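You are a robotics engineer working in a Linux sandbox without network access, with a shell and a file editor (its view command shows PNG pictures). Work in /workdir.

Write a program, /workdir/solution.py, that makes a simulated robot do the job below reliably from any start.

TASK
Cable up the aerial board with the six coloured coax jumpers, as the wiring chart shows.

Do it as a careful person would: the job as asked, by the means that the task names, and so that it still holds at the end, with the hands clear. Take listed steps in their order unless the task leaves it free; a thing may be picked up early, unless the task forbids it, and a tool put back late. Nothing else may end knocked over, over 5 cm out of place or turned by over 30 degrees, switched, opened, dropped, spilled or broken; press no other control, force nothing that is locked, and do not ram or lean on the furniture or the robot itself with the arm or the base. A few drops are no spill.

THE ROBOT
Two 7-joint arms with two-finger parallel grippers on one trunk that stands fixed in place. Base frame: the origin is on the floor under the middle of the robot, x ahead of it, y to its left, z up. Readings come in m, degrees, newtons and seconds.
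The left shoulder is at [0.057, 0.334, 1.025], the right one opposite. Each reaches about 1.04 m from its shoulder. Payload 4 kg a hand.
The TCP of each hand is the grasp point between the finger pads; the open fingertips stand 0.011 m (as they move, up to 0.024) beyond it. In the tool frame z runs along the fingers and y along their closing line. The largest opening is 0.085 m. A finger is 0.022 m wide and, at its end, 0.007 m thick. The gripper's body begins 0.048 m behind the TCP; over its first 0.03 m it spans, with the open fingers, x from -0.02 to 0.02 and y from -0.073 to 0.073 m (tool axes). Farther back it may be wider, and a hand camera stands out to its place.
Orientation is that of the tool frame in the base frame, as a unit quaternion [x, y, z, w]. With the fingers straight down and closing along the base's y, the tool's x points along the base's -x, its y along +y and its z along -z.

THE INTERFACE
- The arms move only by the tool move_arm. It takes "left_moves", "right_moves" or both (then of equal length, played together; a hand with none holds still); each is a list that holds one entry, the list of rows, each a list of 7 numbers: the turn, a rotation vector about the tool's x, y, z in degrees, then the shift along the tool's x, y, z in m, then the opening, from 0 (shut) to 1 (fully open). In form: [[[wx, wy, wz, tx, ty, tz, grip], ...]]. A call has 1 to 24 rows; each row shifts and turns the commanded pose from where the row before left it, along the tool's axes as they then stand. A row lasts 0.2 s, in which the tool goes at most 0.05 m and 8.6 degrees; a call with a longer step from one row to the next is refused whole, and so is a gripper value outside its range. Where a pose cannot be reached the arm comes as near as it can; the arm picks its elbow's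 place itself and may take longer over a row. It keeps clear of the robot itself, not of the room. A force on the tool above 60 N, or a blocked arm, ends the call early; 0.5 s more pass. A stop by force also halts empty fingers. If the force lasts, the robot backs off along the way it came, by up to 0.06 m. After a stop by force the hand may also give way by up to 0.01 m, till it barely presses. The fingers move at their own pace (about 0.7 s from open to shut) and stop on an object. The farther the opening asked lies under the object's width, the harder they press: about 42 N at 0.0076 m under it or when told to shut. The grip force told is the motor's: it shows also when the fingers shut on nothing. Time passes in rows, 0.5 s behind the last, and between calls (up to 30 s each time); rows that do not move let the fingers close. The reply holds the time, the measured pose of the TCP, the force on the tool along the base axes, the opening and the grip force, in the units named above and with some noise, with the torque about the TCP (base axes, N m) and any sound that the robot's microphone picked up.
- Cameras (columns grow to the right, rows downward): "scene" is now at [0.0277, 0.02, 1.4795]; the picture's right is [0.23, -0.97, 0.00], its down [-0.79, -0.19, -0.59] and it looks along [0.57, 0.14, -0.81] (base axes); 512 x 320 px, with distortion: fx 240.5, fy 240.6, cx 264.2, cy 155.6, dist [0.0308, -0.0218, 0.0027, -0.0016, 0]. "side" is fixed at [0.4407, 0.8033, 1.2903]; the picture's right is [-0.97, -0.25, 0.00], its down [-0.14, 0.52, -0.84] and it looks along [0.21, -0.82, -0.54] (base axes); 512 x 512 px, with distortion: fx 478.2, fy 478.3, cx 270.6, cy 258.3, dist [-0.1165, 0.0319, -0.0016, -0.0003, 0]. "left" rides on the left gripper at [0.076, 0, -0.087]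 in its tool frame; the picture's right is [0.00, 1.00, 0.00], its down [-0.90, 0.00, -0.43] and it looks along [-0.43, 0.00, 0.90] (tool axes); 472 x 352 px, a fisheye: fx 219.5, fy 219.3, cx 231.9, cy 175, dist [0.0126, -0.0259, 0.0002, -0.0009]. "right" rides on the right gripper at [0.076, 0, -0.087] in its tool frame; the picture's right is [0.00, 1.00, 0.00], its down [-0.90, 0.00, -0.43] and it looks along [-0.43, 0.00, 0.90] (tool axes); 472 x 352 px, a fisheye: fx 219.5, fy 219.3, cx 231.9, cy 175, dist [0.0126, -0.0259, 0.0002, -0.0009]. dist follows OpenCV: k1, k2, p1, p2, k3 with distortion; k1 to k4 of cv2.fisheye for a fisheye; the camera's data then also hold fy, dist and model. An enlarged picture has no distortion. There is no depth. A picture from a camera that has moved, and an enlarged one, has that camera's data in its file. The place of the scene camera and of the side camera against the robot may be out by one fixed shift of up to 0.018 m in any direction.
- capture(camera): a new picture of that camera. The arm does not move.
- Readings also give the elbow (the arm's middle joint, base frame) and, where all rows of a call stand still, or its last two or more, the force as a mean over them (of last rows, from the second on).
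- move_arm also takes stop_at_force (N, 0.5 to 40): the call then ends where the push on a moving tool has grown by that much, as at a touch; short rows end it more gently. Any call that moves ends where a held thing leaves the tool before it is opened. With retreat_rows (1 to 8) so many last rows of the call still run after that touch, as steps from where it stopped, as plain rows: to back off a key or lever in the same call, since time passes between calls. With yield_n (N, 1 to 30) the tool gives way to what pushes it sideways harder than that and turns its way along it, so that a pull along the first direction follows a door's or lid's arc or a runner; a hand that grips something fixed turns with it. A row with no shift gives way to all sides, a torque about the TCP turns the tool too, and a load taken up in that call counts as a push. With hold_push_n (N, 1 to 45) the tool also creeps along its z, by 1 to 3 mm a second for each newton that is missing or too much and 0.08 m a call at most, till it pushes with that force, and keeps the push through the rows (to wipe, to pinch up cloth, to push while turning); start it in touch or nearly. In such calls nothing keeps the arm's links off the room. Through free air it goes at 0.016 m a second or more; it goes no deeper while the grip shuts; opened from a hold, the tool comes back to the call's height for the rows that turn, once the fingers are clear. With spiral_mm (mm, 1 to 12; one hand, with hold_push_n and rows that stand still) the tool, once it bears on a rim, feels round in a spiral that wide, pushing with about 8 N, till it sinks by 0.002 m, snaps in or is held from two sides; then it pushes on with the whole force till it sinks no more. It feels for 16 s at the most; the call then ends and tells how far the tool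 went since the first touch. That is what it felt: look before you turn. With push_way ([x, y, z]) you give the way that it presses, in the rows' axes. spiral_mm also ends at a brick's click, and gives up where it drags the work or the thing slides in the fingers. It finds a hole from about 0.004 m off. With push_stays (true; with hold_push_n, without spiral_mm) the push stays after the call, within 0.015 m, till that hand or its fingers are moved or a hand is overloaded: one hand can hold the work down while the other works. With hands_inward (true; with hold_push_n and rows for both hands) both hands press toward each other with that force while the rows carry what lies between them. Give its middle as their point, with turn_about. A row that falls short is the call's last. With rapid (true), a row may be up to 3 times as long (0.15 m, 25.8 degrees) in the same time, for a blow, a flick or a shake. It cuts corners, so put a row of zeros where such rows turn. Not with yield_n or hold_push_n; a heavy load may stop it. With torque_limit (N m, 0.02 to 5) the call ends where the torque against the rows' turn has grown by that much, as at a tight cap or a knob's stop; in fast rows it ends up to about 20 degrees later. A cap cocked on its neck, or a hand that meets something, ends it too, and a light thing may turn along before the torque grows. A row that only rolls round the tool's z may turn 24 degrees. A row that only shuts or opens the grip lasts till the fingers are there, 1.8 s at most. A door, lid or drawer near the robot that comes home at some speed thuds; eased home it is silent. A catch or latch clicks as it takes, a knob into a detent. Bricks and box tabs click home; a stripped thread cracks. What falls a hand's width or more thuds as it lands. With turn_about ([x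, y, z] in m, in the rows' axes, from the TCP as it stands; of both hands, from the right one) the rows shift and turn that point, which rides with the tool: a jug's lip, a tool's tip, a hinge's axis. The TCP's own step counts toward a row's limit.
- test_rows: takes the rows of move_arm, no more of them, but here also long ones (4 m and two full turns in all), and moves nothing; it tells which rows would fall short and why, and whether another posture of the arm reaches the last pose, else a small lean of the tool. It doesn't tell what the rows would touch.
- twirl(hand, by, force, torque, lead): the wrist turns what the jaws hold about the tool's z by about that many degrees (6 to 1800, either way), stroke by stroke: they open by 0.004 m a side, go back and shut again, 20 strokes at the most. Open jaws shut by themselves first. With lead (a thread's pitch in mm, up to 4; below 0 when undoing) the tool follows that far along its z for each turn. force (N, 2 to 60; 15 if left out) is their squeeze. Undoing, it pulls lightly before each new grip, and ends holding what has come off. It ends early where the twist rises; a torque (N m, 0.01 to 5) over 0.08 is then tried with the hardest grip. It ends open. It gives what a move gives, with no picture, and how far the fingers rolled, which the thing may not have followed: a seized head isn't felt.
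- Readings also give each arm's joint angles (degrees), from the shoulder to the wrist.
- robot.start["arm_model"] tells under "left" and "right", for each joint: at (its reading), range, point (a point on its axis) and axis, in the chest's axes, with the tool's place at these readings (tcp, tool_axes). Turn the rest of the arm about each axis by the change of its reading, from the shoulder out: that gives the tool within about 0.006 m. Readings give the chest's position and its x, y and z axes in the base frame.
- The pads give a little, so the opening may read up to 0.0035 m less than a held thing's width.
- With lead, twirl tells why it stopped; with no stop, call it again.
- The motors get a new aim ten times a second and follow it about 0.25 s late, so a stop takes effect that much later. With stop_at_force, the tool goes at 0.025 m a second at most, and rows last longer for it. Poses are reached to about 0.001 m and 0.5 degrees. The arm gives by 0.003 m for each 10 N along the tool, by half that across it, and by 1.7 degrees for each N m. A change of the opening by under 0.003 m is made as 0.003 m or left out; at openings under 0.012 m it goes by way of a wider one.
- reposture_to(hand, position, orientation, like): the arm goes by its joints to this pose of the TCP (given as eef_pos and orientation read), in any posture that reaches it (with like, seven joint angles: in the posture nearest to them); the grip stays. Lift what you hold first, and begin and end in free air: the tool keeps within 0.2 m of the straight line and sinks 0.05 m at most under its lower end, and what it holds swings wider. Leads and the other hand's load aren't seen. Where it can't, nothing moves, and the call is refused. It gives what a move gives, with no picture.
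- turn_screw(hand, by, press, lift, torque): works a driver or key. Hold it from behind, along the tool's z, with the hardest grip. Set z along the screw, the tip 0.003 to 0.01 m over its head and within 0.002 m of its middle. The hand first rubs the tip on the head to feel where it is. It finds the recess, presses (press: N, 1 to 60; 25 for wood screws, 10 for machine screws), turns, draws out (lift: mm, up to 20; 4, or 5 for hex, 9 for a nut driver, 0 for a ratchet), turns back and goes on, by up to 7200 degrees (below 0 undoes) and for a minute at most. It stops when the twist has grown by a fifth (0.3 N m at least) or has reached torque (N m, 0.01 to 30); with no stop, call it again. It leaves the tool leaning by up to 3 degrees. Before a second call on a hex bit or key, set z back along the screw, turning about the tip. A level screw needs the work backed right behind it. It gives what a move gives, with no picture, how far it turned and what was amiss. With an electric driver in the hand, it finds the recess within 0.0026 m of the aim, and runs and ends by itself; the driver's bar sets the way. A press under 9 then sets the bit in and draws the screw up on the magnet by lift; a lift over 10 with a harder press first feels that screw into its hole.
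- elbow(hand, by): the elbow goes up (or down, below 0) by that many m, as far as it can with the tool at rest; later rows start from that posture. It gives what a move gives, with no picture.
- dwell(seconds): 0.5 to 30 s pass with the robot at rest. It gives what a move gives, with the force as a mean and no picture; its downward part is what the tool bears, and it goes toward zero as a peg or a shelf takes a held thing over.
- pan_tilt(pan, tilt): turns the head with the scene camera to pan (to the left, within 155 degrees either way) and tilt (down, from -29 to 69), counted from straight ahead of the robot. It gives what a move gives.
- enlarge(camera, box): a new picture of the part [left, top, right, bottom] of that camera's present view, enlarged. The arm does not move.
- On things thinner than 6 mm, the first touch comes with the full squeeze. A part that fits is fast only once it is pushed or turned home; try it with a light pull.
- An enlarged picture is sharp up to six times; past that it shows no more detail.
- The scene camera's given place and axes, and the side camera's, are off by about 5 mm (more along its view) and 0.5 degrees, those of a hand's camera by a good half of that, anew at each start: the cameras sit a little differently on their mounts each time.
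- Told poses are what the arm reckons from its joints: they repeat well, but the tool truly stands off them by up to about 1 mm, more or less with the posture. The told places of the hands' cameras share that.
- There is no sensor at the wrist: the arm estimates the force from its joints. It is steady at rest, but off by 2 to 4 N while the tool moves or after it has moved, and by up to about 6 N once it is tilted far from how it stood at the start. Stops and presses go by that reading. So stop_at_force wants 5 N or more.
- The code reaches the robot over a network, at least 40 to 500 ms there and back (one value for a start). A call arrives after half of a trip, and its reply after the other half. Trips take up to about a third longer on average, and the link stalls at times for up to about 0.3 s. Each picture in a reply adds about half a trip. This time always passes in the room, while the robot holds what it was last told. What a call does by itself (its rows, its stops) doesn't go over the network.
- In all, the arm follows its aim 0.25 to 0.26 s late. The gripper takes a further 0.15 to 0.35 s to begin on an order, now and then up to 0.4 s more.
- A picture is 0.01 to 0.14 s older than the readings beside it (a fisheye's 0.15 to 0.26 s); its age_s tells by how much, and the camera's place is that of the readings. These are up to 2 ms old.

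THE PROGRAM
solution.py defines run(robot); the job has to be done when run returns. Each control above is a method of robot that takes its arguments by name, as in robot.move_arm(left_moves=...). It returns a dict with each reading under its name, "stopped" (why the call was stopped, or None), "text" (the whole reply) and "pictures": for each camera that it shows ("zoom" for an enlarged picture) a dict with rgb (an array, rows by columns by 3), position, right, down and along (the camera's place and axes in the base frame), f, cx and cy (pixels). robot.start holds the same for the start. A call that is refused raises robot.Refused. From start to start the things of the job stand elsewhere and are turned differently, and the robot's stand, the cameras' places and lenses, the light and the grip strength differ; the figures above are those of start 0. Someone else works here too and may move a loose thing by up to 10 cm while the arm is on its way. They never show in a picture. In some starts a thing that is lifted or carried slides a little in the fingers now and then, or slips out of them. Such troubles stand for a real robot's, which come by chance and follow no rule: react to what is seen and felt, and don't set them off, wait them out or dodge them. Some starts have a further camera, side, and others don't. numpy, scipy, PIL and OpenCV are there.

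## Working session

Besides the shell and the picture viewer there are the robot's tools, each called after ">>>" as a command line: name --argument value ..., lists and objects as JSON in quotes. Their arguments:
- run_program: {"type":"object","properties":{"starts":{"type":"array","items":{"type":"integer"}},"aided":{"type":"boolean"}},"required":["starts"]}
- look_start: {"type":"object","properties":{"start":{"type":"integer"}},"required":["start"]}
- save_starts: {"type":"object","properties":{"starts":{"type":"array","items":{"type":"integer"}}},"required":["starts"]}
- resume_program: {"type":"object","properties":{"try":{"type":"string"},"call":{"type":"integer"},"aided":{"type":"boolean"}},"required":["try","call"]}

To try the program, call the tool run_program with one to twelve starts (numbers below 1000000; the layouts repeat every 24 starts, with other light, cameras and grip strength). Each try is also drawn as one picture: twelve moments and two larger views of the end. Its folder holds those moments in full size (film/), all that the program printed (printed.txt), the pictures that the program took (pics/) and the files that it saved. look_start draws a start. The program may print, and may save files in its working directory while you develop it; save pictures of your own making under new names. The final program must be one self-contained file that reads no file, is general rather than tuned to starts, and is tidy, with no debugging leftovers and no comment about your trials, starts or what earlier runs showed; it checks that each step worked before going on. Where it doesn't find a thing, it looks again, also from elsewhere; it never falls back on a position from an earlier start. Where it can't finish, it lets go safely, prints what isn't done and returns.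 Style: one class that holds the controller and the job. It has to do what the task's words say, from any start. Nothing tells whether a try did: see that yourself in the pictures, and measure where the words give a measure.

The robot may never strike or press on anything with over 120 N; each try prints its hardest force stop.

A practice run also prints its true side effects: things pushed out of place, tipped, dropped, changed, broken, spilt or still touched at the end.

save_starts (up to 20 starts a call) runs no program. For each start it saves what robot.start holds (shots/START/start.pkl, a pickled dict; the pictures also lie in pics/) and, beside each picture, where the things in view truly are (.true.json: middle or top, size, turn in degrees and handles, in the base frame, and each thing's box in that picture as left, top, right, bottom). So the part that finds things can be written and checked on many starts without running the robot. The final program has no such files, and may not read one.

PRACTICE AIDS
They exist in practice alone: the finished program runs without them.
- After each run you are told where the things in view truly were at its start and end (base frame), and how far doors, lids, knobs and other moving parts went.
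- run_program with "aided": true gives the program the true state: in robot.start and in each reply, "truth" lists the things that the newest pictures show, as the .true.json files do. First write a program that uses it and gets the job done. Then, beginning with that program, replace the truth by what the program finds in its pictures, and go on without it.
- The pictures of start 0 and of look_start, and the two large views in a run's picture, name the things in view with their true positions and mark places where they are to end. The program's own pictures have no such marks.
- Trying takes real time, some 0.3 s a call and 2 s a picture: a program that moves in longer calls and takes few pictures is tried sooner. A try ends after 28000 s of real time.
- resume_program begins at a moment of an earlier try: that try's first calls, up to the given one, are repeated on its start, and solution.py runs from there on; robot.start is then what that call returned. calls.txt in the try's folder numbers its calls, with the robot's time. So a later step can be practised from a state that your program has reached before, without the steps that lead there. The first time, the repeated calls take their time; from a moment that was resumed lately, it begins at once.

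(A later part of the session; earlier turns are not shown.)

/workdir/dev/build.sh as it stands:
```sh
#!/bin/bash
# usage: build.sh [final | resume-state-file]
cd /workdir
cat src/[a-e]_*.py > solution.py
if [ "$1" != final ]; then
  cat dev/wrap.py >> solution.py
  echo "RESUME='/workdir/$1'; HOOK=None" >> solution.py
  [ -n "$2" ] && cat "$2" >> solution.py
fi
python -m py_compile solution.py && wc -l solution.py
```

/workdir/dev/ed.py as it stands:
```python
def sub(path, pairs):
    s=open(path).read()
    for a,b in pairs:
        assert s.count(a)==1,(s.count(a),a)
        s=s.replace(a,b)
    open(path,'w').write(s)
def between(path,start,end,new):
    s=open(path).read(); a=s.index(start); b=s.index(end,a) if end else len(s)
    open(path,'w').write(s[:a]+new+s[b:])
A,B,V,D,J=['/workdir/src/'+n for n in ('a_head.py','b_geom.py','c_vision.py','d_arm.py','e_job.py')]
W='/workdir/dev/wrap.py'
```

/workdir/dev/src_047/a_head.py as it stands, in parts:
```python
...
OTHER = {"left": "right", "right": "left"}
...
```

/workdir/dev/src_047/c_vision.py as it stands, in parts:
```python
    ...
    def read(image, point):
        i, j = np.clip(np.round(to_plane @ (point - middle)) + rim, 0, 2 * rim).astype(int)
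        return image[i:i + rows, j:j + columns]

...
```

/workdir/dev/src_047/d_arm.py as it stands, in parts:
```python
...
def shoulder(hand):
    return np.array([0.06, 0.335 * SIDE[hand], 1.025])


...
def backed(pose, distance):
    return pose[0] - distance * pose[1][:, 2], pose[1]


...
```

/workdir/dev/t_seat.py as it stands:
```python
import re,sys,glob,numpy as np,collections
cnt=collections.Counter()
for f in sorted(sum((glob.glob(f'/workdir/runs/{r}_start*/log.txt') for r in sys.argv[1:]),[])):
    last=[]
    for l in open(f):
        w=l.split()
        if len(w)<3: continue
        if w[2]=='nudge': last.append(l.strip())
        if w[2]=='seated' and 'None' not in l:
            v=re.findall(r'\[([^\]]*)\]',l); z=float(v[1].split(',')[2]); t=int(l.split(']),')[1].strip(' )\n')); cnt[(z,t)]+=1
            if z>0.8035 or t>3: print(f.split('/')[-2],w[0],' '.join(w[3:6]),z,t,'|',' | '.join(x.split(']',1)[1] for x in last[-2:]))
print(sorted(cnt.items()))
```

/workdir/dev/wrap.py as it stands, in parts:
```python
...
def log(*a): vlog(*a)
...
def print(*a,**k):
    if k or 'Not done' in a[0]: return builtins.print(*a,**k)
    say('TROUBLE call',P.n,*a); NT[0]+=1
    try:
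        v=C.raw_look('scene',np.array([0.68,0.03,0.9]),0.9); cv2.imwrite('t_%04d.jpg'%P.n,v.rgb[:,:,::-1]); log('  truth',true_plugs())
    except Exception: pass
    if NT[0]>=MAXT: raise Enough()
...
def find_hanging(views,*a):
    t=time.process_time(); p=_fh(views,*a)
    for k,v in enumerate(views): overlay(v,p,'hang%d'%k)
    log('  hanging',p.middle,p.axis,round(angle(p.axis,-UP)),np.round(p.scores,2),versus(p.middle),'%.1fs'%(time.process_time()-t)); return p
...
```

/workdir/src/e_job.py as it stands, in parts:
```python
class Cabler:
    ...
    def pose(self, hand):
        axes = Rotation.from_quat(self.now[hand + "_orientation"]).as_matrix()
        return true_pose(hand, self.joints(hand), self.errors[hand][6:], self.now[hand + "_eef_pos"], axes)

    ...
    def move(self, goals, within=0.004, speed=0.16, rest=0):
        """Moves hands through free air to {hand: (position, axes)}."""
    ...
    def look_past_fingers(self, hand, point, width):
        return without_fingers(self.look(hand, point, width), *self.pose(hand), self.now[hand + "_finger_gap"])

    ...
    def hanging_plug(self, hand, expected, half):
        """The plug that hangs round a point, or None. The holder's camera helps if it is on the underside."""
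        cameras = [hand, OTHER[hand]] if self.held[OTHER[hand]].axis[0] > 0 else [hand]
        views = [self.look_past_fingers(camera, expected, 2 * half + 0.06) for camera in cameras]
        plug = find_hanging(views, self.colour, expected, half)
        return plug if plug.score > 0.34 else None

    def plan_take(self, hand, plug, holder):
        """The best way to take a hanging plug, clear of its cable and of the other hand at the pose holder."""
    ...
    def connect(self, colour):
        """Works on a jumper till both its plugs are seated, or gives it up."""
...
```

```bash
cd /workdir; sed -n '/^25[6-9] /,/^26[0-4] /p' runs/042_start33/log.txt | cut -c1-150 | head -14; echo; sed -n '/^41[4-9] /,/^42[0-2] /p' runs/047_start54/log.txt | cut -c1-150 | head -14; echo; grep -E "^(38[89]|39[0-3]) " runs/035_start16/log.txt | cut -c1-150; echo; grep -E "^(53[89]|54[0-3]) " runs/030_start11/log.txt | cut -c1-150; echo; grep -E "^(5[0-3]) " runs/020_start4/log.txt | cut -c1-150
```

```text
256 410   follow [-0.5  0.  -0.2] 0.67 terr [-0.9  0.   0.6] tilt 9
257 412    move right 3 [0.6382, 0.0068, 0.9988] [  2.  42. -16.  76. -48.  54. -82.] [0.3, 0.5, 1.3] 0.0141
257 412   took right 0.0141 [ 4.5  0.  20. ]
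258 412   held right [ 4.2 -0.6 20.1] ang 45.6 True score 0.53 tilt 5 terr [-1.2 -0.5  0.4] tilt 5
258 412 == step yellow {'left': False, 'right': True} 4
258 412 hand_over left
259 415    move left 7 [0.5236, 0.0182, 1.0771] [ 62.  18.   5. 110.  79.  48.  64.] [2.3, -1.8, 3.3] 0.0141
259 415    move right 7 [0.6184, -0.078, 1.1057] [   5.   33.   -5.   61.  -31.   77. -102.] [0.8, 0.4, -0.4] 0.0141
260 416   ! move_arm stopped in row 5 (left hand): the held thing left the tool; the commanded pose is now the measured one |  | ['stopped in row 5 (l

414 755    move right 2 [0.7752, -0.2982, 0.7832] [   4.   64.    9.   48.  -14.   60. -148.] [-0.8, 0.2, 0.3] 0.0252
415 756    move right 1 [0.7779, -0.2981, 0.7656] [   4.   66.    9.   46.  -14.   60. -148.] [-0.5, 0.7, 1.4] 0.0252
416 758    move right 3 [0.7778, -0.2982, 0.766] [   4.   66.    9.   47.  -14.   60. -148.] [-1.4, 0.0, 4.4] 0.0139
416 758   took right 0.0139 [ 1.8  0.  18.8]
417 760    move right 3 [0.772, -0.3014, 0.804] [   4.   63.   10.   48.  -14.   63. -148.] [-0.9, 1.0, -0.4] 0.0139
418 762   ! move_arm stopped in row 6 (right hand): the held thing left the tool; the commanded pose is now the measured one |  | ['stopped in row 6 (
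418 762    move right 18 [0.7722, -0.3016, 0.8913] [   4.   53.   10.   53.  -14.   62. -147.] [-0.2, -0.9, -0.3] 0.0
418 762 TROUBLE call 418 green jumper: move_arm was stopped: stopped in row 6 (right hand): the held thing left the tool; the commanded pose is now th
419 762   truth []
421 765    move right 3 [0.7722, -0.3018, 0.8911] [   4.   54.   10.   52.  -14.   62. -147.] [-0.7, -0.2, 0.0] 0.0299

388 665    move right 5 [0.5822, 0.0222, 0.997] [ 13.  49. -10.  53. -30.  83. -98.] [-1.0, 0.4, 0.9] 0.0601
389 665   follow [9.1 3.4 3. ] 0.35 terr [-9.3  2.3  9. ] tilt 24
390 668    move right 3 [0.5823, 0.0221, 0.9969] [ 13.  49. -10.  53. -30.  83. -98.] [-1.0, 0.3, 1.0] 0.0133
390 668   took right 0.0133 [ 0.8 -0.  18.4]
391 668   held right [ 6.1 -0.2 18.9] ang 55.1 True score 0.30 tilt 22 terr [-10.7  -0.6  15.9] tilt 24
391 668 == step blue {'left': False, 'right': True} 6
391 668 hand_over left
392 671    move left 8 [0.5284, 0.0087, 1.1075] [ 37.  15. -20. 102.  66.  48.  87.] [9.9, -19.3, 23.1] 0.0139
392 671    move right 8 [0.6067, -0.0606, 1.0931] [  10.   31.   -4.   65.  -28.   72. -106.] [-10.4, 17.9, -20.0] 0.0133
393 672   ! move_arm stopped in row 2 (left hand): the held thing left the tool; the commanded pose is now the measured one |  | ['stopped in row 2 (l
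393 672    move left 2 [0.5262, 0.039, 1.067] [ 36.  16. -20. 104.  63.  50.  87.] [-0.9, -0.7, 1.1] 0.0
393 672    move right 2 [0.6266, -0.0907, 1.1267] [   4.   31.   -4.   61.  -32.   76. -105.] [1.1, -0.4, 0.9] 0.0133
393 672 TROUBLE call 393 blue jumper: move_arm was stopped: stopped in row 2 (left hand): the held thing left the tool; the commanded pose is now the 

538 771   lying [ 0.7172 -0.3072  0.7487] 176 0.4 
538 771   grasp right 1.2 [ 0.7128 -0.3069  0.7685] z [ 0.3083 -0.0214 -0.9511] y [ 0.0692  0.9976 -0.    ] x [-0.9488  0.0658 -0.309 ] D 0.560
539 772    move right 2 [0.7084, -0.3067, 0.7822] [-15.  56. -33.  82.  50.  38. 138.] [-2.5, -1.2, 1.5] 0.0304
540 774    move right 1 [0.7127, -0.3063, 0.7663] [-14.  57. -32.  81.  51.  37. 136.] [-1.5, -0.9, 1.8] 0.0304
541 775    move right 3 [0.7128, -0.3067, 0.7668] [-14.  57. -32.  81.  51.  37. 137.] [-2.5, 0.7, 2.4] 0.0139
542 776    move right 3 [0.6999, -0.306, 0.8051] [-15.  53. -34.  83.  49.  40. 138.] [-2.7, -1.5, 1.4] 0.0139
543 779   ! move_arm stopped in row 9 (right hand): the held thing left the tool; the commanded pose is now the measured one |  | ['heard: thud\nstopp
543 779    move right 18 [0.7004, -0.3058, 0.9706] [-19.  42. -43.  73.  39.  59. 148.] [-1.9, -1.2, 1.8] 0.0
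543 779 TROUBLE call 543 green jumper: move_arm was stopped: stopped in row 9 (right hand): the held thing left the tool; the commanded pose is now th

50 92    move right 2 [0.8094, -0.1457, 0.7842] [  8.  70.  -6.  37.  -6.  59. -74.] [-0.2, -0.3, 2.7] 0.028
51 93    move right 1 [0.8114, -0.1423, 0.771] [  8.  71.  -6.  36.  -6.  58. -74.] [2.1, -0.6, 1.7] 0.028
52 95    move right 3 [0.8114, -0.1426, 0.7713] [  8.  71.  -6.  36.  -6.  58. -74.] [1.7, 0.2, 1.7] 0.0128
53 97   ! move_arm stopped in row 3 (right hand): the held thing left the tool; the commanded pose is now the measured one |  | ['stopped in row 3 (ri
53 97    move right 3 [0.8034, -0.1519, 0.8093] [  7.  67.  -6.  40.  -6.  60. -73.] [1.1, 0.2, 1.0] 0.0
53 97 TROUBLE call 53 white jumper: move_arm was stopped: stopped in row 3 (right hand): the held thing left the tool; the commanded pose is now the m
```

```bash
cd /workdir; dev/build.sh
```

```text
1568 solution.py
```

>>> run_program --starts '[72,73,74,75,76,77,78,79,80,81,82,87]' --aided true

```text
start 72: the program ran to its end; ended at 989 s after 591 calls; force stops 0; side effects: none; picture: runs/052_start72/film.png
truly, at the start (base frame, m): black coax jumper middle [0.48, 0.317, 0.742]; black coax plug middle [0.553, 0.37, 0.747], turned -70.0 degrees; black coax plug middle [0.569, 0.325, 0.747], turned -70.0 degrees; white coax jumper middle [0.807, 0.03, 0.743]; white coax plug middle [0.83, -0.056, 0.747], turned -155.0 degrees; white coax plug middle [0.782, -0.056, 0.747], turned -3.0 degrees; yellow coax jumper middle [0.795, 0.367, 0.743]; yellow coax plug middle [0.715, 0.327, 0.747], turned -81.0 degrees; yellow coax plug middle [0.706, 0.375, 0.747], turned -81.0 degrees; red coax jumper middle [0.51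, -0.205, 0.743]; red coax plug middle [0.582, -0.151, 0.747], turned -68.0 degrees; red coax plug middle [0.599, -0.196, 0.747], turned -68.0 degrees; blue coax jumper middle [0.785, 0.137, 0.743]; blue coax plug middle [0.767, 0.224, 0.747], turned 1.0 degrees; blue coax plug middle [0.815, 0.221, 0.747], turned -2.0 degrees; green coax jumper middle [0.877, -0.227, 0.743]
truly, at the end (base frame, m): black coax jumper middle [0.622, 0.179, 0.854]; black coax plug middle [0.582, 0.22, 0.803], turned 42.0 degrees; black coax plug middle [0.661, 0.217, 0.803], turned -156.0 degrees; white coax jumper middle [0.635, 0.191, 0.846]; white coax plug middle [0.659, 0.146, 0.803], turned 149.0 degrees; white coax plug middle [0.581, 0.168, 0.803], turned -102.0 degrees; yellow coax jumper middle [0.622, 0.117, 0.872]; yellow coax plug middle [0.579, 0.086, 0.803], turned -149.0 degrees; yellow coax plug middle [0.658, 0.086, 0.803], turned -126.0 degrees; red coax jumper middle [0.617, -0.026, 0.883]; red coax plug middle [0.577, 0.032, 0.803], turned -139.0 degrees; red coax plug middle [0.654, -0.07, 0.803], turned -129.0 degrees; blue coax jumper middle [0.614, 0.033, 0.83]; blue coax plug middle [0.656, 0.018, 0.803], turned 154.0 degrees; blue coax plug middle [0.576, -0.014, 0.803], turned -121.0 degrees; green coax jumper middle [0.602, -0.015, 0.836]
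end: calls 590 clock 989.0 seated 12

start 73: the program ran to its end; ended at 1069 s after 610 calls; force stops 0; side effects: none; picture: runs/052_start73/film.png
truly, at the start (base frame, m): black coax jumper middle [0.514, 0.254, 0.743]; black coax plug middle [0.596, 0.289, 0.747], turned 97.0 degrees; black coax plug middle [0.603, 0.241, 0.747], turned -82.0 degrees; white coax jumper middle [0.812, -0.012, 0.745]; white coax plug middle [0.864, -0.087, 0.747], turned 18.0 degrees; white coax plug middle [0.796, -0.105, 0.747], turned 23.0 degrees; yellow coax jumper middle [0.923, 0.279, 0.743]; yellow coax plug middle [0.85, 0.228, 0.747], turned -73.0 degrees; yellow coax plug middle [0.834, 0.273, 0.747], turned -73.0 degrees; red coax jumper middle [0.472, -0.243, 0.74]; red coax plug middle [0.557, -0.267, 0.747], turned 59.0 degrees; red coax plug middle [0.532, -0.309, 0.747], turned 59.0 degrees; blue coax jumper middle [0.806, -0.007, 0.745]; blue coax plug middle [0.78, 0.08, 0.748], turned -132.0 degrees; blue coax plug middle [0.841, 0.079, 0.747], turned 173.0 degrees; green coax jumper middle [0.727, -0.324, 0.743]
truly, at the end (base frame, m): black coax jumper middle [0.649, 0.177, 0.882]; black coax plug middle [0.684, 0.152, 0.803], turned 134.0 degrees; black coax plug middle [0.605, 0.158, 0.803], turned 136.0 degrees; white coax jumper middle [0.643, 0.099, 0.886]; white coax plug middle [0.602, 0.107, 0.803], turned -140.0 degrees; white coax plug middle [0.679, 0.081, 0.803], turned -91.0 degrees; yellow coax jumper middle [0.642, 0.06, 0.845]; yellow coax plug middle [0.675, 0.021, 0.803], turned 134.0 degrees; yellow coax plug middle [0.595, 0.025, 0.803], turned -110.0 degrees; red coax jumper middle [0.632, -0.078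, 0.883]; red coax plug middle [0.593, -0.03, 0.803], turned -166.0 degrees; red coax plug middle [0.664, -0.135, 0.803], turned -93.0 degrees; blue coax jumper middle [0.632, -0.104, 0.841]; blue coax plug middle [0.589, -0.075, 0.803], turned -68.0 degrees; blue coax plug middle [0.67, -0.048, 0.803], turned 154.0 degrees; green coax jumper middle [0.629, -0.088, 0.882]
end: calls 609 clock 1068.8 seated 12

start 74: the program ran to its end; ended at 1141 s after 644 calls; force stops 0; side effects: none; picture: runs/052_start74/film.png
truly, at the start (base frame, m): black coax jumper middle [0.492, 0.266, 0.743]; black coax plug middle [0.567, 0.314, 0.747], turned -74.0 degrees; black coax plug middle [0.581, 0.269, 0.747], turned -73.0 degrees; white coax jumper middle [0.832, -0.043, 0.748]; white coax plug middle [0.875, -0.108, 0.747], turned -170.0 degrees; white coax plug middle [0.827, -0.116, 0.747], turned -171.0 degrees; yellow coax jumper middle [0.845, 0.3, 0.743]; yellow coax plug middle [0.783, 0.236, 0.747], turned -62.0 degrees; yellow coax plug middle [0.759, 0.278, 0.747], turned -62.0 degrees; red coax jumper middle [0.533, -0.289, 0.743]; red coax plug middle [0.622, -0.281, 0.747], turned -98.0 degrees; red coax plug middle [0.614, -0.328, 0.747], turned -99.0 degrees; blue coax jumper middle [0.79, -0.058, 0.744]; blue coax plug middle [0.779, 0.031, 0.747], turned -8.0 degrees; blue coax plug middle [0.827, 0.023, 0.747], turned -130.0 degrees; green coax jumper middle [0.798, -0.293, 0.743]
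truly, at the end (base frame, m): black coax jumper middle [0.637, 0.078, 0.872]; black coax plug middle [0.594, 0.112, 0.803], turned 31.0 degrees; black coax plug middle [0.673, 0.11, 0.803], turned -143.0 degrees; white coax jumper middle [0.641, 0.073, 0.868]; white coax plug middle [0.671, 0.038, 0.803], turned 27.0 degrees; white coax plug middle [0.593, 0.06, 0.803], turned -2.0 degrees; yellow coax jumper middle [0.632, 0.006, 0.875]; yellow coax plug middle [0.59, -0.022, 0.803], turned -149.0 degrees; yellow coax plug middle [0.67, -0.022, 0.803], turned -121.0 degrees; red coax jumper middle [0.655, -0.103, 0.858]; red coax plug middle [0.666, -0.177, 0.803], turned 154.0 degrees; red coax plug middle [0.59, -0.076, 0.803], turned -44.0 degrees; blue coax jumper middle [0.627, -0.068, 0.85]; blue coax plug middle [0.668, -0.09, 0.803], turned 124.0 degrees; blue coax plug middle [0.588, -0.122, 0.803], turned -71.0 degrees; green coax jumper middle [0.63, -0.132, 0.88]
TROUBLE call 339 blue jumper: the fingers did not shut on the jumper
TROUBLE call 354 blue jumper: the hanging plug gave way before the hand
end: calls 643 clock 1140.9 seated 12

start 75: the program ran to its end; ended at 960 s after 588 calls; force stops 0; side effects: none; picture: runs/052_start75/film.png
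truly, at the start (base frame, m): black coax jumper middle [0.584, 0.187, 0.743]; black coax plug middle [0.658, 0.236, 0.747], turned -48.0 degrees; black coax plug middle [0.673, 0.191, 0.747], turned 106.0 degrees; white coax jumper middle [0.879, -0.109, 0.743]; white coax plug middle [0.858, -0.196, 0.747], turned 175.0 degrees; white coax plug middle [0.816, -0.172, 0.747], turned -32.0 degrees; yellow coax jumper middle [0.864, 0.221, 0.743]; yellow coax plug middle [0.781, 0.188, 0.747], turned -86.0 degrees; yellow coax plug middle [0.776, 0.235, 0.747], turned -86.0 degrees; red coax jumper middle [0.504, -0.288, 0.743]; red coax plug middle [0.593, -0.282, 0.747], turned 79.0 degrees; red coax plug middle [0.584, -0.329, 0.747], turned -101.0 degrees; blue coax jumper middle [0.84, -0.01, 0.743]; blue coax plug middle [0.825, 0.078, 0.747], turned -2.0 degrees; blue coax plug middle [0.873, 0.073, 0.747], turned -4.0 degrees; green coax jumper middle [0.846, -0.287, 0.743]
truly, at the end (base frame, m): black coax jumper middle [0.643, 0.095, 0.885]; black coax plug middle [0.679, 0.082, 0.803], turned 133.0 degrees; black coax plug middle [0.6, 0.079, 0.803], turned 142.0 degrees; white coax jumper middle [0.657, 0.039, 0.879]; white coax plug middle [0.603, 0.027, 0.803], turned 168.0 degrees; white coax plug middle [0.683, 0.011, 0.803], turned -139.0 degrees; yellow coax jumper middle [0.647, -0.023, 0.875]; yellow coax plug middle [0.607, -0.055, 0.803], turned -138.0 degrees; yellow coax plug middle [0.686, -0.049, 0.803], turned -125.0 degrees; red coax jumper middle [0.653, -0.163, 0.883]; red coax plug middle [0.609, -0.109, 0.803], turned -135.0 degrees; red coax plug middle [0.693, -0.204, 0.803], turned -134.0 degrees; blue coax jumper middle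 [0.642, -0.101, 0.833]; blue coax plug middle [0.611, -0.156, 0.803], turned -159.0 degrees; blue coax plug middle [0.689, -0.117, 0.803], turned -135.0 degrees; green coax jumper middle [0.646, -0.147, 0.842]
end: calls 586 clock 959.5 seated 12

start 76: the program ran to its end; ended at 1208 s after 624 calls; force stops 0; side effects: none; picture: runs/052_start76/film.png
truly, at the start (base frame, m): black coax jumper middle [0.586, 0.261, 0.743]; black coax plug middle [0.669, 0.295, 0.747], turned -76.0 degrees; black coax plug middle [0.675, 0.247, 0.747], turned 94.0 degrees; white coax jumper middle [0.807, -0.048, 0.743]; white coax plug middle [0.862, -0.119, 0.747], turned 21.0 degrees; white coax plug middle [0.817, -0.137, 0.747], turned 22.0 degrees; yellow coax jumper middle [0.837, 0.269, 0.743]; yellow coax plug middle [0.748, 0.283, 0.747], turned -117.0 degrees; yellow coax plug middle [0.769, 0.327, 0.747], turned -117.0 degrees; red coax jumper middle [0.544, -0.241, 0.743]; red coax plug middle [0.632, -0.223, 0.747], turned -92.0 degrees; red coax plug middle [0.629, -0.271, 0.747], turned -93.0 degrees; blue coax jumper middle [0.854, 0.114, 0.743]; blue coax plug middle [0.818, 0.196, 0.747], turned 12.0 degrees; blue coax plug middle [0.866, 0.203, 0.747], turned 10.0 degrees; green coax jumper middle [0.801, -0.235, 0.743]
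truly, at the end (base frame, m): black coax jumper middle [0.656, 0.199, 0.882]; black coax plug middle [0.694, 0.179, 0.803], turned 138.0 degrees; black coax plug middle [0.614, 0.176, 0.803], turned 142.0 degrees; white coax jumper middle [0.664, 0.133, 0.882]; white coax plug middle [0.617, 0.124, 0.803], turned -138.0 degrees; white coax plug middle [0.697, 0.107, 0.803], turned -84.0 degrees; yellow coax jumper middle [0.666, 0.081, 0.854]; yellow coax plug middle [0.699, 0.047, 0.803], turned 135.0 degrees; yellow coax plug middle [0.62, 0.042, 0.803], turned -96.0 degrees; red coax jumper middle [0.69, -0.034, 0.859]; red coax plug middle [0.706, -0.108, 0.803], turned 157.0 degrees; red coax plug middle [0.623, -0.012, 0.803], turned -39.0 degrees; blue coax jumper middle [0.653, -0.003, 0.836]; blue coax plug middle [0.624, -0.058, 0.803], turned -149.0 degrees; blue coax plug middle [0.702, -0.02, 0.803], turned -138.0 degrees; green coax jumper middle [0.658, -0.049, 0.841]
end: calls 623 clock 1207.5 seated 12

start 77: the program ran to its end; ended at 993 s after 603 calls; force stops 0; side effects: none; picture: runs/052_start77/film.png
truly, at the start (base frame, m): black coax jumper middle [0.584, 0.357, 0.743]; black coax plug middle [0.673, 0.365, 0.747], turned -77.0 degrees; black coax plug middle [0.664, 0.318, 0.747], turned 77.0 degrees; white coax jumper middle [0.841, 0.095, 0.743]; white coax plug middle [0.869, 0.01, 0.747], turned 92.0 degrees; white coax plug middle [0.821, 0.008, 0.747], turned 2.0 degrees; yellow coax jumper middle [0.848, 0.329, 0.743]; yellow coax plug middle [0.769, 0.288, 0.747], turned -81.0 degrees; yellow coax plug middle [0.759, 0.335, 0.747], turned -81.0 degrees; red coax jumper middle [0.58, -0.194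, 0.743]; red coax plug middle [0.669, -0.187, 0.747], turned -100.0 degrees; red coax plug middle [0.659, -0.234, 0.747], turned -101.0 degrees; blue coax jumper middle [0.854, 0.101, 0.744]; blue coax plug middle [0.803, 0.174, 0.747], turned -78.0 degrees; blue coax plug middle [0.848, 0.19, 0.747], turned -161.0 degrees; green coax jumper middle [0.886, -0.198, 0.743]
truly, at the end (base frame, m): black coax jumper middle [0.663, 0.183, 0.873]; black coax plug middle [0.62, 0.214, 0.803], turned 32.0 degrees; black coax plug middle [0.699, 0.215, 0.803], turned -144.0 degrees; white coax jumper middle [0.661, 0.156, 0.887]; white coax plug middle [0.621, 0.162, 0.803], turned -130.0 degrees; white coax plug middle [0.7, 0.143, 0.803], turned -99.0 degrees; yellow coax jumper middle [0.669, 0.115, 0.862]; yellow coax plug middle [0.7, 0.083, 0.803], turned 131.0 degrees; yellow coax plug middle [0.621, 0.08, 0.803], turned -98.0 degrees; red coax jumper middle [0.663, -0.031, 0.883]; red coax plug middle [0.622, 0.026, 0.803], turned -137.0 degrees; red coax plug middle [0.702, -0.073, 0.803], turned -128.0 degrees; blue coax jumper middle [0.66, 0.027, 0.827]; blue coax plug middle [0.701, 0.015, 0.803], turned 157.0 degrees; blue coax plug middle [0.623, -0.02, 0.803], turned -135.0 degrees; green coax jumper middle [0.649, -0.021, 0.833]
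end: calls 602 clock 992.5 seated 12

start 78: the program ran to its end; ended at 1030 s after 612 calls; force stops 0; side effects: none; picture: runs/052_start78/film.png
truly, at the start (base frame, m): black coax jumper middle [0.496, 0.251, 0.743]; black coax plug middle [0.572, 0.297, 0.747], turned 107.0 degrees; black coax plug middle [0.585, 0.251, 0.747], turned -74.0 degrees; white coax jumper middle [0.85, 0.0, 0.743]; white coax plug middle [0.84, -0.088, 0.747], turned 164.0 degrees; white coax plug middle [0.795, -0.07, 0.747], turned -24.0 degrees; yellow coax jumper middle [0.816, 0.279, 0.743]; yellow coax plug middle [0.738, 0.236, 0.747], turned -79.0 degrees; yellow coax plug middle [0.727, 0.283, 0.747], turned -79.0 degrees; red coax jumper middle [0.572, -0.229, 0.743]; red coax plug middle [0.659, -0.21, 0.747], turned -92.0 degrees; red coax plug middle [0.656, -0.258, 0.747], turned -93.0 degrees; blue coax jumper middle [0.852, 0.108, 0.743]; blue coax plug middle [0.788, 0.165, 0.747], turned 29.0 degrees; blue coax plug middle [0.825, 0.197, 0.747], turned 32.0 degrees; green coax jumper middle [0.85, -0.249, 0.743]
truly, at the end (base frame, m): black coax jumper middle [0.631, 0.11, 0.86]; black coax plug middle [0.584, 0.147, 0.803], turned 34.0 degrees; black coax plug middle [0.663, 0.151, 0.803], turned -134.0 degrees; white coax jumper middle [0.643, 0.115, 0.869]; white coax plug middle [0.587, 0.095, 0.803], turned 143.0 degrees; white coax plug middle [0.667, 0.079, 0.803], turned -140.0 degrees; yellow coax jumper middle [0.636, 0.051, 0.863]; yellow coax plug middle [0.67, 0.02, 0.803], turned 133.0 degrees; yellow coax plug middle [0.591, 0.013, 0.803], turned -86.0 degrees; red coax jumper middle [0.639, -0.095, 0.883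]; red coax plug middle [0.595, -0.041, 0.803], turned -139.0 degrees; red coax plug middle [0.679, -0.136, 0.803], turned -131.0 degrees; blue coax jumper middle [0.625, -0.032, 0.836]; blue coax plug middle [0.597, -0.087, 0.803], turned -140.0 degrees; blue coax plug middle [0.674, -0.048, 0.803], turned -136.0 degrees; green coax jumper middle [0.632, -0.077, 0.84]
TROUBLE call 189 white jumper: the hanging plug was lost from sight
end: calls 612 clock 1030.3 seated 12

start 79: the program ran to its end; ended at 1134 s after 583 calls; force stops 0; side effects: none; picture: runs/052_start79/film.png
truly, at the start (base frame, m): black coax jumper middle [0.561, 0.344, 0.743]; black coax plug middle [0.649, 0.36, 0.747], turned -72.0 degrees; black coax plug middle [0.644, 0.312, 0.747], turned 82.0 degrees; white coax jumper middle [0.82, -0.019, 0.743]; white coax plug middle [0.851, -0.103, 0.747], turned -151.0 degrees; white coax plug middle [0.803, -0.107, 0.747], turned 3.0 degrees; yellow coax jumper middle [0.835, 0.354, 0.743]; yellow coax plug middle [0.757, 0.311, 0.747], turned -79.0 degrees; yellow coax plug middle [0.746, 0.358, 0.747], turned -79.0 degrees; red coax jumper middle [0.481, -0.204, 0.742]; red coax plug middle [0.568, -0.183, 0.747], turned 91.0 degrees; red coax plug middle [0.566, -0.231, 0.747], turned -92.0 degrees; blue coax jumper middle [0.872, 0.094, 0.743]; blue coax plug middle [0.825, 0.171, 0.747], turned 20.0 degrees; blue coax plug middle [0.872, 0.184, 0.747], turned 17.0 degrees; green coax jumper middle [0.841, -0.258, 0.743]
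truly, at the end (base frame, m): black coax jumper middle [0.626, 0.163, 0.872]; black coax plug middle [0.579, 0.189, 0.803], turned 44.0 degrees; black coax plug middle [0.658, 0.2, 0.803], turned -143.0 degrees; white coax jumper middle [0.627, 0.135, 0.887]; white coax plug middle [0.587, 0.138, 0.803], turned -125.0 degrees; white coax plug middle [0.668, 0.129, 0.803], turned -76.0 degrees; yellow coax jumper middle [0.636, 0.09, 0.877]; yellow coax plug middle [0.599, 0.056, 0.803], turned -137.0 degrees; yellow coax plug middle [0.677, 0.07, 0.803], turned -119.0 degrees; red coax jumper middle [0.653, -0.039, 0.884]; red coax plug middle [0.608, 0.003, 0.803], turned -139.0 degrees; red coax plug middle [0.7, -0.084, 0.803], turned -103.0 degrees; blue coax jumper middle [0.643, 0.013, 0.834]; blue coax plug middle [0.687, 0.003, 0.803], turned 168.0 degrees; blue coax plug middle [0.614, -0.043, 0.803], turned -127.0 degrees; green coax jumper middle [0.654, -0.041, 0.878]
end: calls 581 clock 1133.9 seated 12

start 80: the program ran to its end; ended at 993 s after 616 calls; force stops 0; side effects: none; picture: runs/052_start80/film.png
truly, at the start (base frame, m): black coax jumper middle [0.597, 0.279, 0.743]; black coax plug middle [0.682, 0.307, 0.747], turned -64.0 degrees; black coax plug middle [0.684, 0.259, 0.747], turned 90.0 degrees; white coax jumper middle [0.839, -0.008, 0.745]; white coax plug middle [0.87, -0.093, 0.747], turned -173.0 degrees; white coax plug middle [0.824, -0.094, 0.747], turned -175.0 degrees; yellow coax jumper middle [0.861, 0.293, 0.743]; yellow coax plug middle [0.789, 0.24, 0.747], turned -71.0 degrees; yellow coax plug middle [0.772, 0.285, 0.747], turned -71.0 degrees; red coax jumper middle [0.569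, -0.253, 0.743]; red coax plug middle [0.656, -0.233, 0.747], turned -91.0 degrees; red coax plug middle [0.654, -0.281, 0.747], turned -92.0 degrees; blue coax jumper middle [0.841, 0.042, 0.745]; blue coax plug middle [0.791, 0.118, 0.747], turned 17.0 degrees; blue coax plug middle [0.849, 0.132, 0.747], turned 10.0 degrees; green coax jumper middle [0.914, -0.244, 0.743]
truly, at the end (base frame, m): black coax jumper middle [0.636, 0.098, 0.86]; black coax plug middle [0.588, 0.133, 0.803], turned 37.0 degrees; black coax plug middle [0.667, 0.14, 0.803], turned -135.0 degrees; white coax jumper middle [0.644, 0.111, 0.856]; white coax plug middle [0.673, 0.068, 0.803], turned 140.0 degrees; white coax plug middle [0.592, 0.081, 0.803], turned -71.0 degrees; yellow coax jumper middle [0.639, 0.034, 0.874]; yellow coax plug middle [0.6, -0.001, 0.803], turned -139.0 degrees; yellow coax plug middle [0.679, 0.008, 0.803], turned -120.0 degrees; red coax jumper middle [0.65, -0.107, 0.884]; red coax plug middle [0.605, -0.055, 0.803], turned -132.0 degrees; red coax plug middle [0.692, -0.146, 0.803], turned -131.0 degrees; blue coax jumper middle [0.635, -0.042, 0.846]; blue coax plug middle [0.609, -0.1, 0.803], turned -131.0 degrees; blue coax plug middle [0.684, -0.06, 0.803], turned -140.0 degrees; green coax jumper middle [0.647, -0.093, 0.857]
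end: calls 615 clock 992.5 seated 12

start 81: the program ran to its end; ended at 1114 s after 601 calls; force stops 0; side effects: none; picture: runs/052_start81/film.png
truly, at the start (base frame, m): black coax jumper middle [0.589, 0.213, 0.743]; black coax plug middle [0.66, 0.267, 0.747], turned -45.0 degrees; black coax plug middle [0.678, 0.222, 0.747], turned 109.0 degrees; white coax jumper middle [0.808, -0.078, 0.743]; white coax plug middle [0.846, -0.159, 0.747], turned -147.0 degrees; white coax plug middle [0.798, -0.167, 0.747], turned 7.0 degrees; yellow coax jumper middle [0.825, 0.264, 0.743]; yellow coax plug middle [0.741, 0.234, 0.747], turned -89.0 degrees; yellow coax plug middle [0.738, 0.282, 0.747], turned -89.0 degrees; red coax jumper middle [0.557, -0.295, 0.743]; red coax plug middle [0.645, -0.28, 0.747], turned -95.0 degrees; red coax plug middle [0.641, -0.328, 0.747], turned -95.0 degrees; blue coax jumper middle [0.865, 0.091, 0.743]; blue coax plug middle [0.811, 0.161, 0.747], turned 26.0 degrees; blue coax plug middle [0.855, 0.18, 0.747], turned 23.0 degrees; green coax jumper middle [0.818, -0.309, 0.743]
truly, at the end (base frame, m): black coax jumper middle [0.623, 0.14, 0.882]; black coax plug middle [0.66, 0.121, 0.803], turned 135.0 degrees; black coax plug middle [0.581, 0.118, 0.803], turned 143.0 degrees; white coax jumper middle [0.635, 0.078, 0.879]; white coax plug middle [0.583, 0.066, 0.803], turned 164.0 degrees; white coax plug middle [0.663, 0.049, 0.803], turned -128.0 degrees; yellow coax jumper middle [0.627, 0.017, 0.872]; yellow coax plug middle [0.586, -0.016, 0.803], turned -139.0 degrees; yellow coax plug middle [0.665, -0.011, 0.803], turned -126.0 degrees; red coax jumper middle [0.631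, -0.126, 0.883]; red coax plug middle [0.588, -0.07, 0.803], turned -137.0 degrees; red coax plug middle [0.671, -0.167, 0.803], turned -130.0 degrees; blue coax jumper middle [0.62, -0.063, 0.832]; blue coax plug middle [0.59, -0.116, 0.803], turned -139.0 degrees; blue coax plug middle [0.668, -0.079, 0.803], turned -140.0 degrees; green coax jumper middle [0.624, -0.107, 0.84]
end: calls 601 clock 1113.5 seated 12

start 82: the program ran to its end; ended at 1202 s after 633 calls; force stops 0; side effects: none; picture: runs/052_start82/film.png
truly, at the start (base frame, m): black coax jumper middle [0.598, 0.363, 0.743]; black coax plug middle [0.686, 0.376, 0.747], turned -73.0 degrees; black coax plug middle [0.681, 0.329, 0.747], turned 81.0 degrees; white coax jumper middle [0.836, 0.048, 0.745]; white coax plug middle [0.84, -0.042, 0.748], turned 28.0 degrees; white coax plug middle [0.794, -0.03, 0.747], turned -12.0 degrees; yellow coax jumper middle [0.833, 0.327, 0.743]; yellow coax plug middle [0.745, 0.316, 0.747], turned -100.0 degrees; yellow coax plug middle [0.752, 0.363, 0.747], turned -100.0 degrees; red coax jumper middle [0.522, -0.209, 0.743]; red coax plug middle [0.592, -0.153, 0.747], turned -66.0 degrees; red coax plug middle [0.611, -0.196, 0.747], turned -66.0 degrees; blue coax jumper middle [0.871, 0.08, 0.745]; blue coax plug middle [0.863, 0.169, 0.748], turned -140.0 degrees; blue coax plug middle [0.909, 0.16, 0.747], turned 170.0 degrees; green coax jumper middle [0.879, -0.232, 0.743]
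truly, at the end (base frame, m): black coax jumper middle [0.645, 0.179, 0.84]; black coax plug middle [0.603, 0.221, 0.803], turned 41.0 degrees; black coax plug middle [0.682, 0.219, 0.803], turned -149.0 degrees; white coax jumper middle [0.648, 0.181, 0.824]; white coax plug middle [0.68, 0.147, 0.803], turned -155.0 degrees; white coax plug middle [0.603, 0.169, 0.803], turned -167.0 degrees; yellow coax jumper middle [0.642, 0.116, 0.874]; yellow coax plug middle [0.6, 0.087, 0.803], turned -138.0 degrees; yellow coax plug middle [0.679, 0.087, 0.803], turned -138.0 degrees; red coax jumper middle [0.634, -0.026, 0.883]; red coax plug middle [0.598, 0.033, 0.803], turned -138.0 degrees; red coax plug middle [0.675, -0.069, 0.803], turned -135.0 degrees; blue coax jumper middle [0.63, 0.041, 0.829]; blue coax plug middle [0.677, 0.019, 0.803], turned 94.0 degrees; blue coax plug middle [0.597, -0.013, 0.803], turned 11.0 degrees; green coax jumper middle [0.632, -0.008, 0.838]
TROUBLE call 247 yellow jumper: move_arm was stopped: stopped in row 11 (left hand): the held thing left the tool; the commanded pose is now the measured one
end: calls 633 clock 1201.6 seated 12

start 87: the program ran to its end; ended at 1122 s after 599 calls; force stops 0; side effects: none; picture: runs/052_start87/film.png
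truly, at the start (base frame, m): black coax jumper middle [0.603, 0.249, 0.743]; black coax plug middle [0.688, 0.276, 0.747], turned -64.0 degrees; black coax plug middle [0.69, 0.228, 0.747], turned 90.0 degrees; white coax jumper middle [0.873, -0.022, 0.743]; white coax plug middle [0.858, -0.11, 0.747], turned -34.0 degrees; white coax plug middle [0.815, -0.088, 0.747], turned 155.0 degrees; yellow coax jumper middle [0.845, 0.277, 0.743]; yellow coax plug middle [0.756, 0.273, 0.747], turned -106.0 degrees; yellow coax plug middle [0.767, 0.32, 0.747], turned -105.0 degrees; red coax jumper middle [0.579, -0.217, 0.743]; red coax plug middle [0.669, -0.22, 0.747], turned -106.0 degrees; red coax plug middle [0.655, -0.266, 0.747], turned -106.0 degrees; blue coax jumper middle [0.833, -0.018, 0.744]; blue coax plug middle [0.819, 0.033, 0.747], turned -142.0 degrees; blue coax plug middle [0.856, 0.063, 0.747], turned -137.0 degrees; green coax jumper middle [0.943, -0.252, 0.743]
truly, at the end (base frame, m): black coax jumper middle [0.659, 0.171, 0.881]; black coax plug middle [0.697, 0.148, 0.803], turned 140.0 degrees; black coax plug middle [0.617, 0.147, 0.803], turned 137.0 degrees; white coax jumper middle [0.666, 0.11, 0.823]; white coax plug middle [0.699, 0.077, 0.803], turned -150.0 degrees; white coax plug middle [0.619, 0.095, 0.803], turned -147.0 degrees; yellow coax jumper middle [0.663, 0.047, 0.871]; yellow coax plug middle [0.621, 0.013, 0.803], turned -148.0 degrees; yellow coax plug middle [0.7, 0.017, 0.803], turned -128.0 degrees; red coax jumper middle [0.663, -0.098, 0.883]; red coax plug middle [0.623, -0.041, 0.803], turned -137.0 degrees; red coax plug middle [0.704, -0.139, 0.803], turned -132.0 degrees; blue coax jumper middle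 [0.693, -0.046, 0.817]; blue coax plug middle [0.702, -0.051, 0.803], turned 78.0 degrees; blue coax plug middle [0.623, -0.087, 0.803], turned 161.0 degrees; green coax jumper middle [0.668, -0.095, 0.88]
end: calls 599 clock 1121.7 seated 12
```

```bash
cd /workdir; python dev/t_seat.py 052 2>&1 | tail -15; dev/L 052_start74 318 372 170; echo; dev/L 052_start82 228 262 170
```

```text
052_start75 226 FILTER OUT left 0.803 4 |  h 1.3 [0.1, -0.9, 23.2] off -1.4 0.6 snap |  h 1.5 [3.1, -3.6, -3.1] off -0.8 0.3
052_start76 112 FEED AERIAL left 0.804 1 |  h 0.2 [2.2, -0.1, 21.9] off -0.4 0.2 snap |  h 1.0 [1.4, -1.5, -0.6] off -0.3 0.2
[((0.803, 0), 22), ((0.803, 1), 63), ((0.803, 2), 25), ((0.803, 3), 8), ((0.803, 4), 1), ((0.804, 1), 1)]
320 566   took left 0.0139 [-2.2 -0.  18. ]
322 572 == step blue {'left': False, 'right': None} 6
322 572 take_hanging right
327 582   hanging [ 0.6411 -0.0146  0.9816] [-0.2027 -0.3387 -0.9188] 23 [0.54] err [ 1.1  9.4 -2.4] tilt 10 0.5s
329 585   hanging [ 0.6403 -0.0233  0.9862] [-0.1418 -0.1333 -0.9809] 11 [0.64] err [0.3 0.7 2.2] tilt 10 0.4s
331 588   hanging [ 0.6386 -0.0167  0.9826] [-0.1092 -0.2806 -0.9536] 18 [0.64] err [-1.4  7.3 -1.4] tilt 10 0.4s
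333 590   hanging [ 0.6405 -0.0235  0.9871] [-0.1931  0.3164 -0.9288] 22 [0.47] err [0.5 0.5 3.1] tilt 10 0.4s
335 593   hanging [ 0.6378 -0.0325  0.9841] [-0.1796 -0.3445 -0.9215] 23 [0.45] err [-2.2 -8.5  0.1] tilt 10 0.4s
337 596   follow [-0.   0.1 -0.6] 0.40 terr [ 4.1  0.5 -7.7] tilt 10
339 600 TROUBLE call 339 blue jumper: the fingers did not shut on the jumper
340 600   truth [(array([ 0.643, -0.016,  0.98 ]), 9), (array([0.561, 0.002, 1.186]), 54)]
344 611 == step blue {'left': False, 'right': None} 6
344 611 take_hanging right
348 616   hanging [ 0.6436 -0.0046  0.9759] [-0.1928 -0.3575 -0.9138] 24 [0.48] err [ 2.6 13.4 -4.1] tilt 9 0.5s
351 621   hanging [ 0.5157 -0.002   0.9713] [-0.0408 -0.3218 -0.9459] 19 [0.47] err [-3.3 17.  -9.7] tilt 8 0.4s
353 624   follow [-7.4 -0.5  3.3] 0.29 terr [-11.2   2.   15.4] tilt 9
354 624   hanging [ 0.5117 -0.0124  0.9799] [-0.1559  0.0314 -0.9873] 9 [0.48] err [-2.3  7.6 -0.1] tilt 9 0.4s
354 624 TROUBLE call 354 blue jumper: the hanging plug gave way before the hand
355 624   truth [(array([ 0.514, -0.02 ,  0.98 ]), 9), (array([0.431, 0.002, 1.186]), 54)]
359 636 let_go
366 655 == step blue {'left': None, 'right': None} 6
366 655 pick_up
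368 659   top 0.83 [0. 0. 0. 0.]

231 450   top 0.85 [0. 0. 0. 0.]
237 450   grasp left 1.7 [0.7419 0.3145 0.7676] z [ 0.2966 -0.0868 -0.9511] y [ 0.281   0.9597 -0.    ] x [-0.9127  0.2673 -0.309 ] D 0.591 open 25 14
241 474   grasp left 1.7 [0.743  0.314  0.7676] z [ 0.2961 -0.0883 -0.9511] y [ 0.2857  0.9583 -0.    ] x [-0.9114  0.2717 -0.309 ] D 0.593 open 25 14
245 482   took left 0.0141 [ 1.7  0.  19.1]
247 486   ! move_arm stopped in row 11 (left hand): the held thing left the tool; the commanded pose is now the measured one |  | ['heard: thud\nstopped in row 11 (left h
247 486 TROUBLE call 247 yellow jumper: move_arm was stopped: stopped in row 11 (left hand): the held thing left the tool; the commanded pose is now the measured one
248 486   truth [(array([0.726, 0.304, 0.747]), 90), (array([0.756, 0.343, 0.747]), 90)]
252 492 == step yellow {'left': None, 'right': None} 4
252 492 pick_up
254 496   top 0.85 [0. 0. 0. 0.]
260 496   grasp left 0.5 [0.7283 0.2991 0.7654] z [-0.  0. -1.] y [ 0.67    0.7423 -0.    ] x [-0.7423  0.67    0.    ] D 0.671 open 22 14
```

```bash
cd /workdir; python - <<'E'
import re,glob,numpy as np
one=[];two=[]
for f in sorted(glob.glob('runs/04[237]*/log.txt')+glob.glob('runs/052*/log.txt')):
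    for l in open(f):
        m=re.search(r'hanging \[.*?\] \[.*?\] (\d+) \[(.*?)\] err \[(.*?)\] tilt (\d+)',l)
        if m:
            sc=[float(x) for x in m[2].split()]; e=np.array([float(x) for x in m[3].split()])
            (one if len(sc)==1 else two).append((f.split('/')[1],l.split()[0],np.linalg.norm(e),int(m[1])-int(m[4]),sc[0]))
print(len(one),len(two))
for L in (one,two):
    e=np.array([x[2] for x in L]); t=np.abs([x[3] for x in L]); print(np.percentile(e,[50,90,99]),np.percentile(t,[50,90,99]))
print([(a[6:],b,round(c),d) for a,b,c,d,s in one if c>6])
print([(a[6:],b,round(c),d,s) for a,b,c,d,s in two if c>6])
E
grep -n "def find_hanging" -A42 src/c_vision.py; grep -n "def follow_plug" -A14 src/c_vision.py
```

```text
8 774
[ 8.36084662 15.93133659 19.45717016] [11.5  13.6  14.86]
[1.96468827 2.95262432 3.75811316] [0. 1. 2.]
[('art74', '327', 10, 13), ('art74', '331', 8, 8), ('art74', '335', 9, 13), ('art74', '348', 14, 15), ('art74', '351', 20, 11), ('art74', '354', 8, 0)]
[('art26', '155', 97, 48, 0.29), ('art50', '159', 166, 25, 0.27), ('art74', '154', 48, 12, 0.31), ('art78', '189', 36, -11, 0.15)]
303:def find_hanging(views, colour, expected, half):
304-    """The likeliest plug that hangs round a point. Each view makes guesses, and all views judge them."""
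305-    colour = SHADED.get(colour, colour)
306-    slants = np.tan(np.radians(list(itertools.product(np.arange(-40, 41, 8), [-25, 0, 25]))))
307-    slides = np.array(list(itertools.product(np.arange(-half, half, 1.5 * MM), np.linspace(-0.4, 0.4, 7))))
308-    scorers = [plug_scorer(view, colour, expected, 1.2 * MM) for view in views]
309-    plugs = []
310-    for view, count in zip(views, (4, 2)):
311-        sight = unit(expected - view.position)
312-        first, second = across(sight)
313-        axes = unit(slants @ [first, np.cross(first, UP)] - UP)
314-        guesses = [guess for depth in np.linspace(-0.6, 0.6, 1 + int(half / 0.025)) * half for guess in
315-                   plug_candidates(view, colour, expected + depth * sight, first, second, half, axes, 6)]
316-        for guess in guesses:
317-            guess.middle = view.position + unit(guess.middle - view.position) * np.linalg.norm(expected - view.position)
318-        guesses = distinct(guesses, 0.004)[:8]
319-        for guess in guesses:
320-            ray = unit(guess.middle - view.position)
321-            middles, axes = guess.middle + slides[:, :1] * ray, unit(guess.axis + slides[:, 1:] * ray)
322-            scores = agreement([scorer(middles, axes) for scorer in scorers]) - np.linalg.norm(middles - expected, axis=1)
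323-            guess.middle, guess.axis = middles[scores.argmax()], axes[scores.argmax()]
324-            guess.score += scores.max()
325-        plugs += [fit_plug(views, colour, guess, 1.5 * MM * np.eye(3), 0.1 * np.array(across(guess.axis)), blurs=(0.8, 0.5))
326-                  for guess in distinct(guesses, 0.003)[:count]]
327-    return max(plugs, key=lambda plug: plug.score - np.linalg.norm(plug.middle - expected))
328-
329-
330-def follow_plug(view, colour, plug):
331-    """A hanging plug's pose, brought up to date across the line of sight."""
332-    sight = unit(plug.middle - view.position)
333-    return fit_plug([view], SHADED.get(colour, colour), plug, 3 * MM * np.array(across(sight)), 0.05 * sight,
334-                    blurs=(1.2, 0.6))
335-
336-
337-def shows_empty(view, colour, mouth):
338-    """Whether a socket's mouth shows plainly, and no plug of a colour shows on it."""
339-    plug = Record(middle=mouth + SEATED * UP, axis=-UP)
340-    return bool(spot_mouths(view, [mouth], 0.004, 0.48)) and follow_plug(view, colour, plug).score < 0.15
341-
342-
343-def fit_held(view, colour, plug, axes):
344-    """Refines the pose of a plug that lies between the fingers of a tool with these axes."""
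345-    x, y, z = axes.T
330:def follow_plug(view, colour, plug):
331-    """A hanging plug's pose, brought up to date across the line of sight."""
332-    sight = unit(plug.middle - view.position)
333-    return fit_plug([view], SHADED.get(colour, colour), plug, 3 * MM * np.array(across(sight)), 0.05 * sight,
334-                    blurs=(1.2, 0.6))
335-
336-
337-def shows_empty(view, colour, mouth):
338-    """Whether a socket's mouth shows plainly, and no plug of a colour shows on it."""
339-    plug = Record(middle=mouth + SEATED * UP, axis=-UP)
340-    return bool(spot_mouths(view, [mouth], 0.004, 0.48)) and follow_plug(view, colour, plug).score < 0.15
341-
342-
343-def fit_held(view, colour, plug, axes):
344-    """Refines the pose of a plug that lies between the fingers of a tool with these axes."""
```

```bash
cd /workdir; python - <<'E'
exec(open('/workdir/dev/ed.py').read())
between(J,'    def hanging_plug(self','    def plan_take(','''    def hanging_plug(self, hand, expected, half):
        """The plug that hangs round a point, or None.

        The holder's camera gives a second view if it is on the underside. Otherwise the hand steps aside for one.
        """
        width = 2 * half + 0.06
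        views = [self.look_past_fingers(hand, expected, width)]
        if self.held[OTHER[hand]].axis[0] > 0:
            views.append(self.look_past_fingers(OTHER[hand], expected, width))
        else:
            position, axes = self.pose(hand)
            aside = axes[:, 1] * np.sign(axes[:, 1] @ (shoulder(hand) - position))
            self.move({hand: backed((position + 0.07 * aside, axes), 0.03)}, 0.02, speed=0.1, rest=2)
            views.append(self.look_past_fingers(hand, expected, width))
            self.move({hand: (position, axes)}, speed=0.1)
        plug = find_hanging(views, self.colour, expected, half)
        return plug if plug.score > 0.34 else None

''')
E
cat > dev/hk_one.py <<'E'
def HOOK(C):
    C.connect(C.colour)
E
dev/build.sh runs/052_start74/s_0322.pkl dev/hk_one.py
```

```text
1581 solution.py
```

>>> resume_program --try "052_start74" --call 322 --aided true

```text
start 74: the program ran to its end; ended at 692 s after 69 calls; force stops 0; side effects: none; picture: runs/053_start74/film.png
truly, at the start (base frame, m): black coax jumper middle [0.492, 0.266, 0.743]; black coax plug middle [0.567, 0.314, 0.747], turned -74.0 degrees; black coax plug middle [0.581, 0.269, 0.747], turned -73.0 degrees; white coax jumper middle [0.832, -0.043, 0.748]; white coax plug middle [0.875, -0.108, 0.747], turned -170.0 degrees; white coax plug middle [0.827, -0.116, 0.747], turned -171.0 degrees; yellow coax jumper middle [0.845, 0.3, 0.743]; yellow coax plug middle [0.783, 0.236, 0.747], turned -62.0 degrees; yellow coax plug middle [0.759, 0.278, 0.747], turned -62.0 degrees; red coax jumper middle [0.533, -0.289, 0.743]; red coax plug middle [0.622, -0.281, 0.747], turned -98.0 degrees; red coax plug middle [0.614, -0.328, 0.747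], turned -99.0 degrees; blue coax jumper middle [0.79, -0.058, 0.744]; blue coax plug middle [0.779, 0.031, 0.747], turned -8.0 degrees; blue coax plug middle [0.827, 0.023, 0.747], turned -130.0 degrees; green coax jumper middle [0.798, -0.293, 0.743]
truly, at the end (base frame, m): black coax jumper middle [0.637, 0.078, 0.872]; black coax plug middle [0.594, 0.112, 0.803], turned 32.0 degrees; black coax plug middle [0.673, 0.109, 0.803], turned -143.0 degrees; white coax jumper middle [0.642, 0.075, 0.868]; white coax plug middle [0.671, 0.039, 0.803], turned 28.0 degrees; white coax plug middle [0.593, 0.06, 0.803], turned -2.0 degrees; yellow coax jumper middle [0.632, 0.005, 0.876]; yellow coax plug middle [0.59, -0.022, 0.803], turned -150.0 degrees; yellow coax plug middle [0.669, -0.022, 0.803], turned -120.0 degrees; red coax jumper middle [0.533, -0.289, 0.743]; red coax plug middle [0.622, -0.281, 0.747], turned -98.0 degrees; red coax plug middle [0.614, -0.328, 0.747], turned -99.0 degrees; blue coax jumper middle [0.628, -0.068, 0.843]; blue coax plug middle [0.668, -0.09, 0.803], turned 126.0 degrees; blue coax plug middle [0.589, -0.122, 0.803], turned -85.0 degrees; green coax jumper middle [0.798, -0.293, 0.743]
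end: calls 391 clock 691.4 seated 8
```

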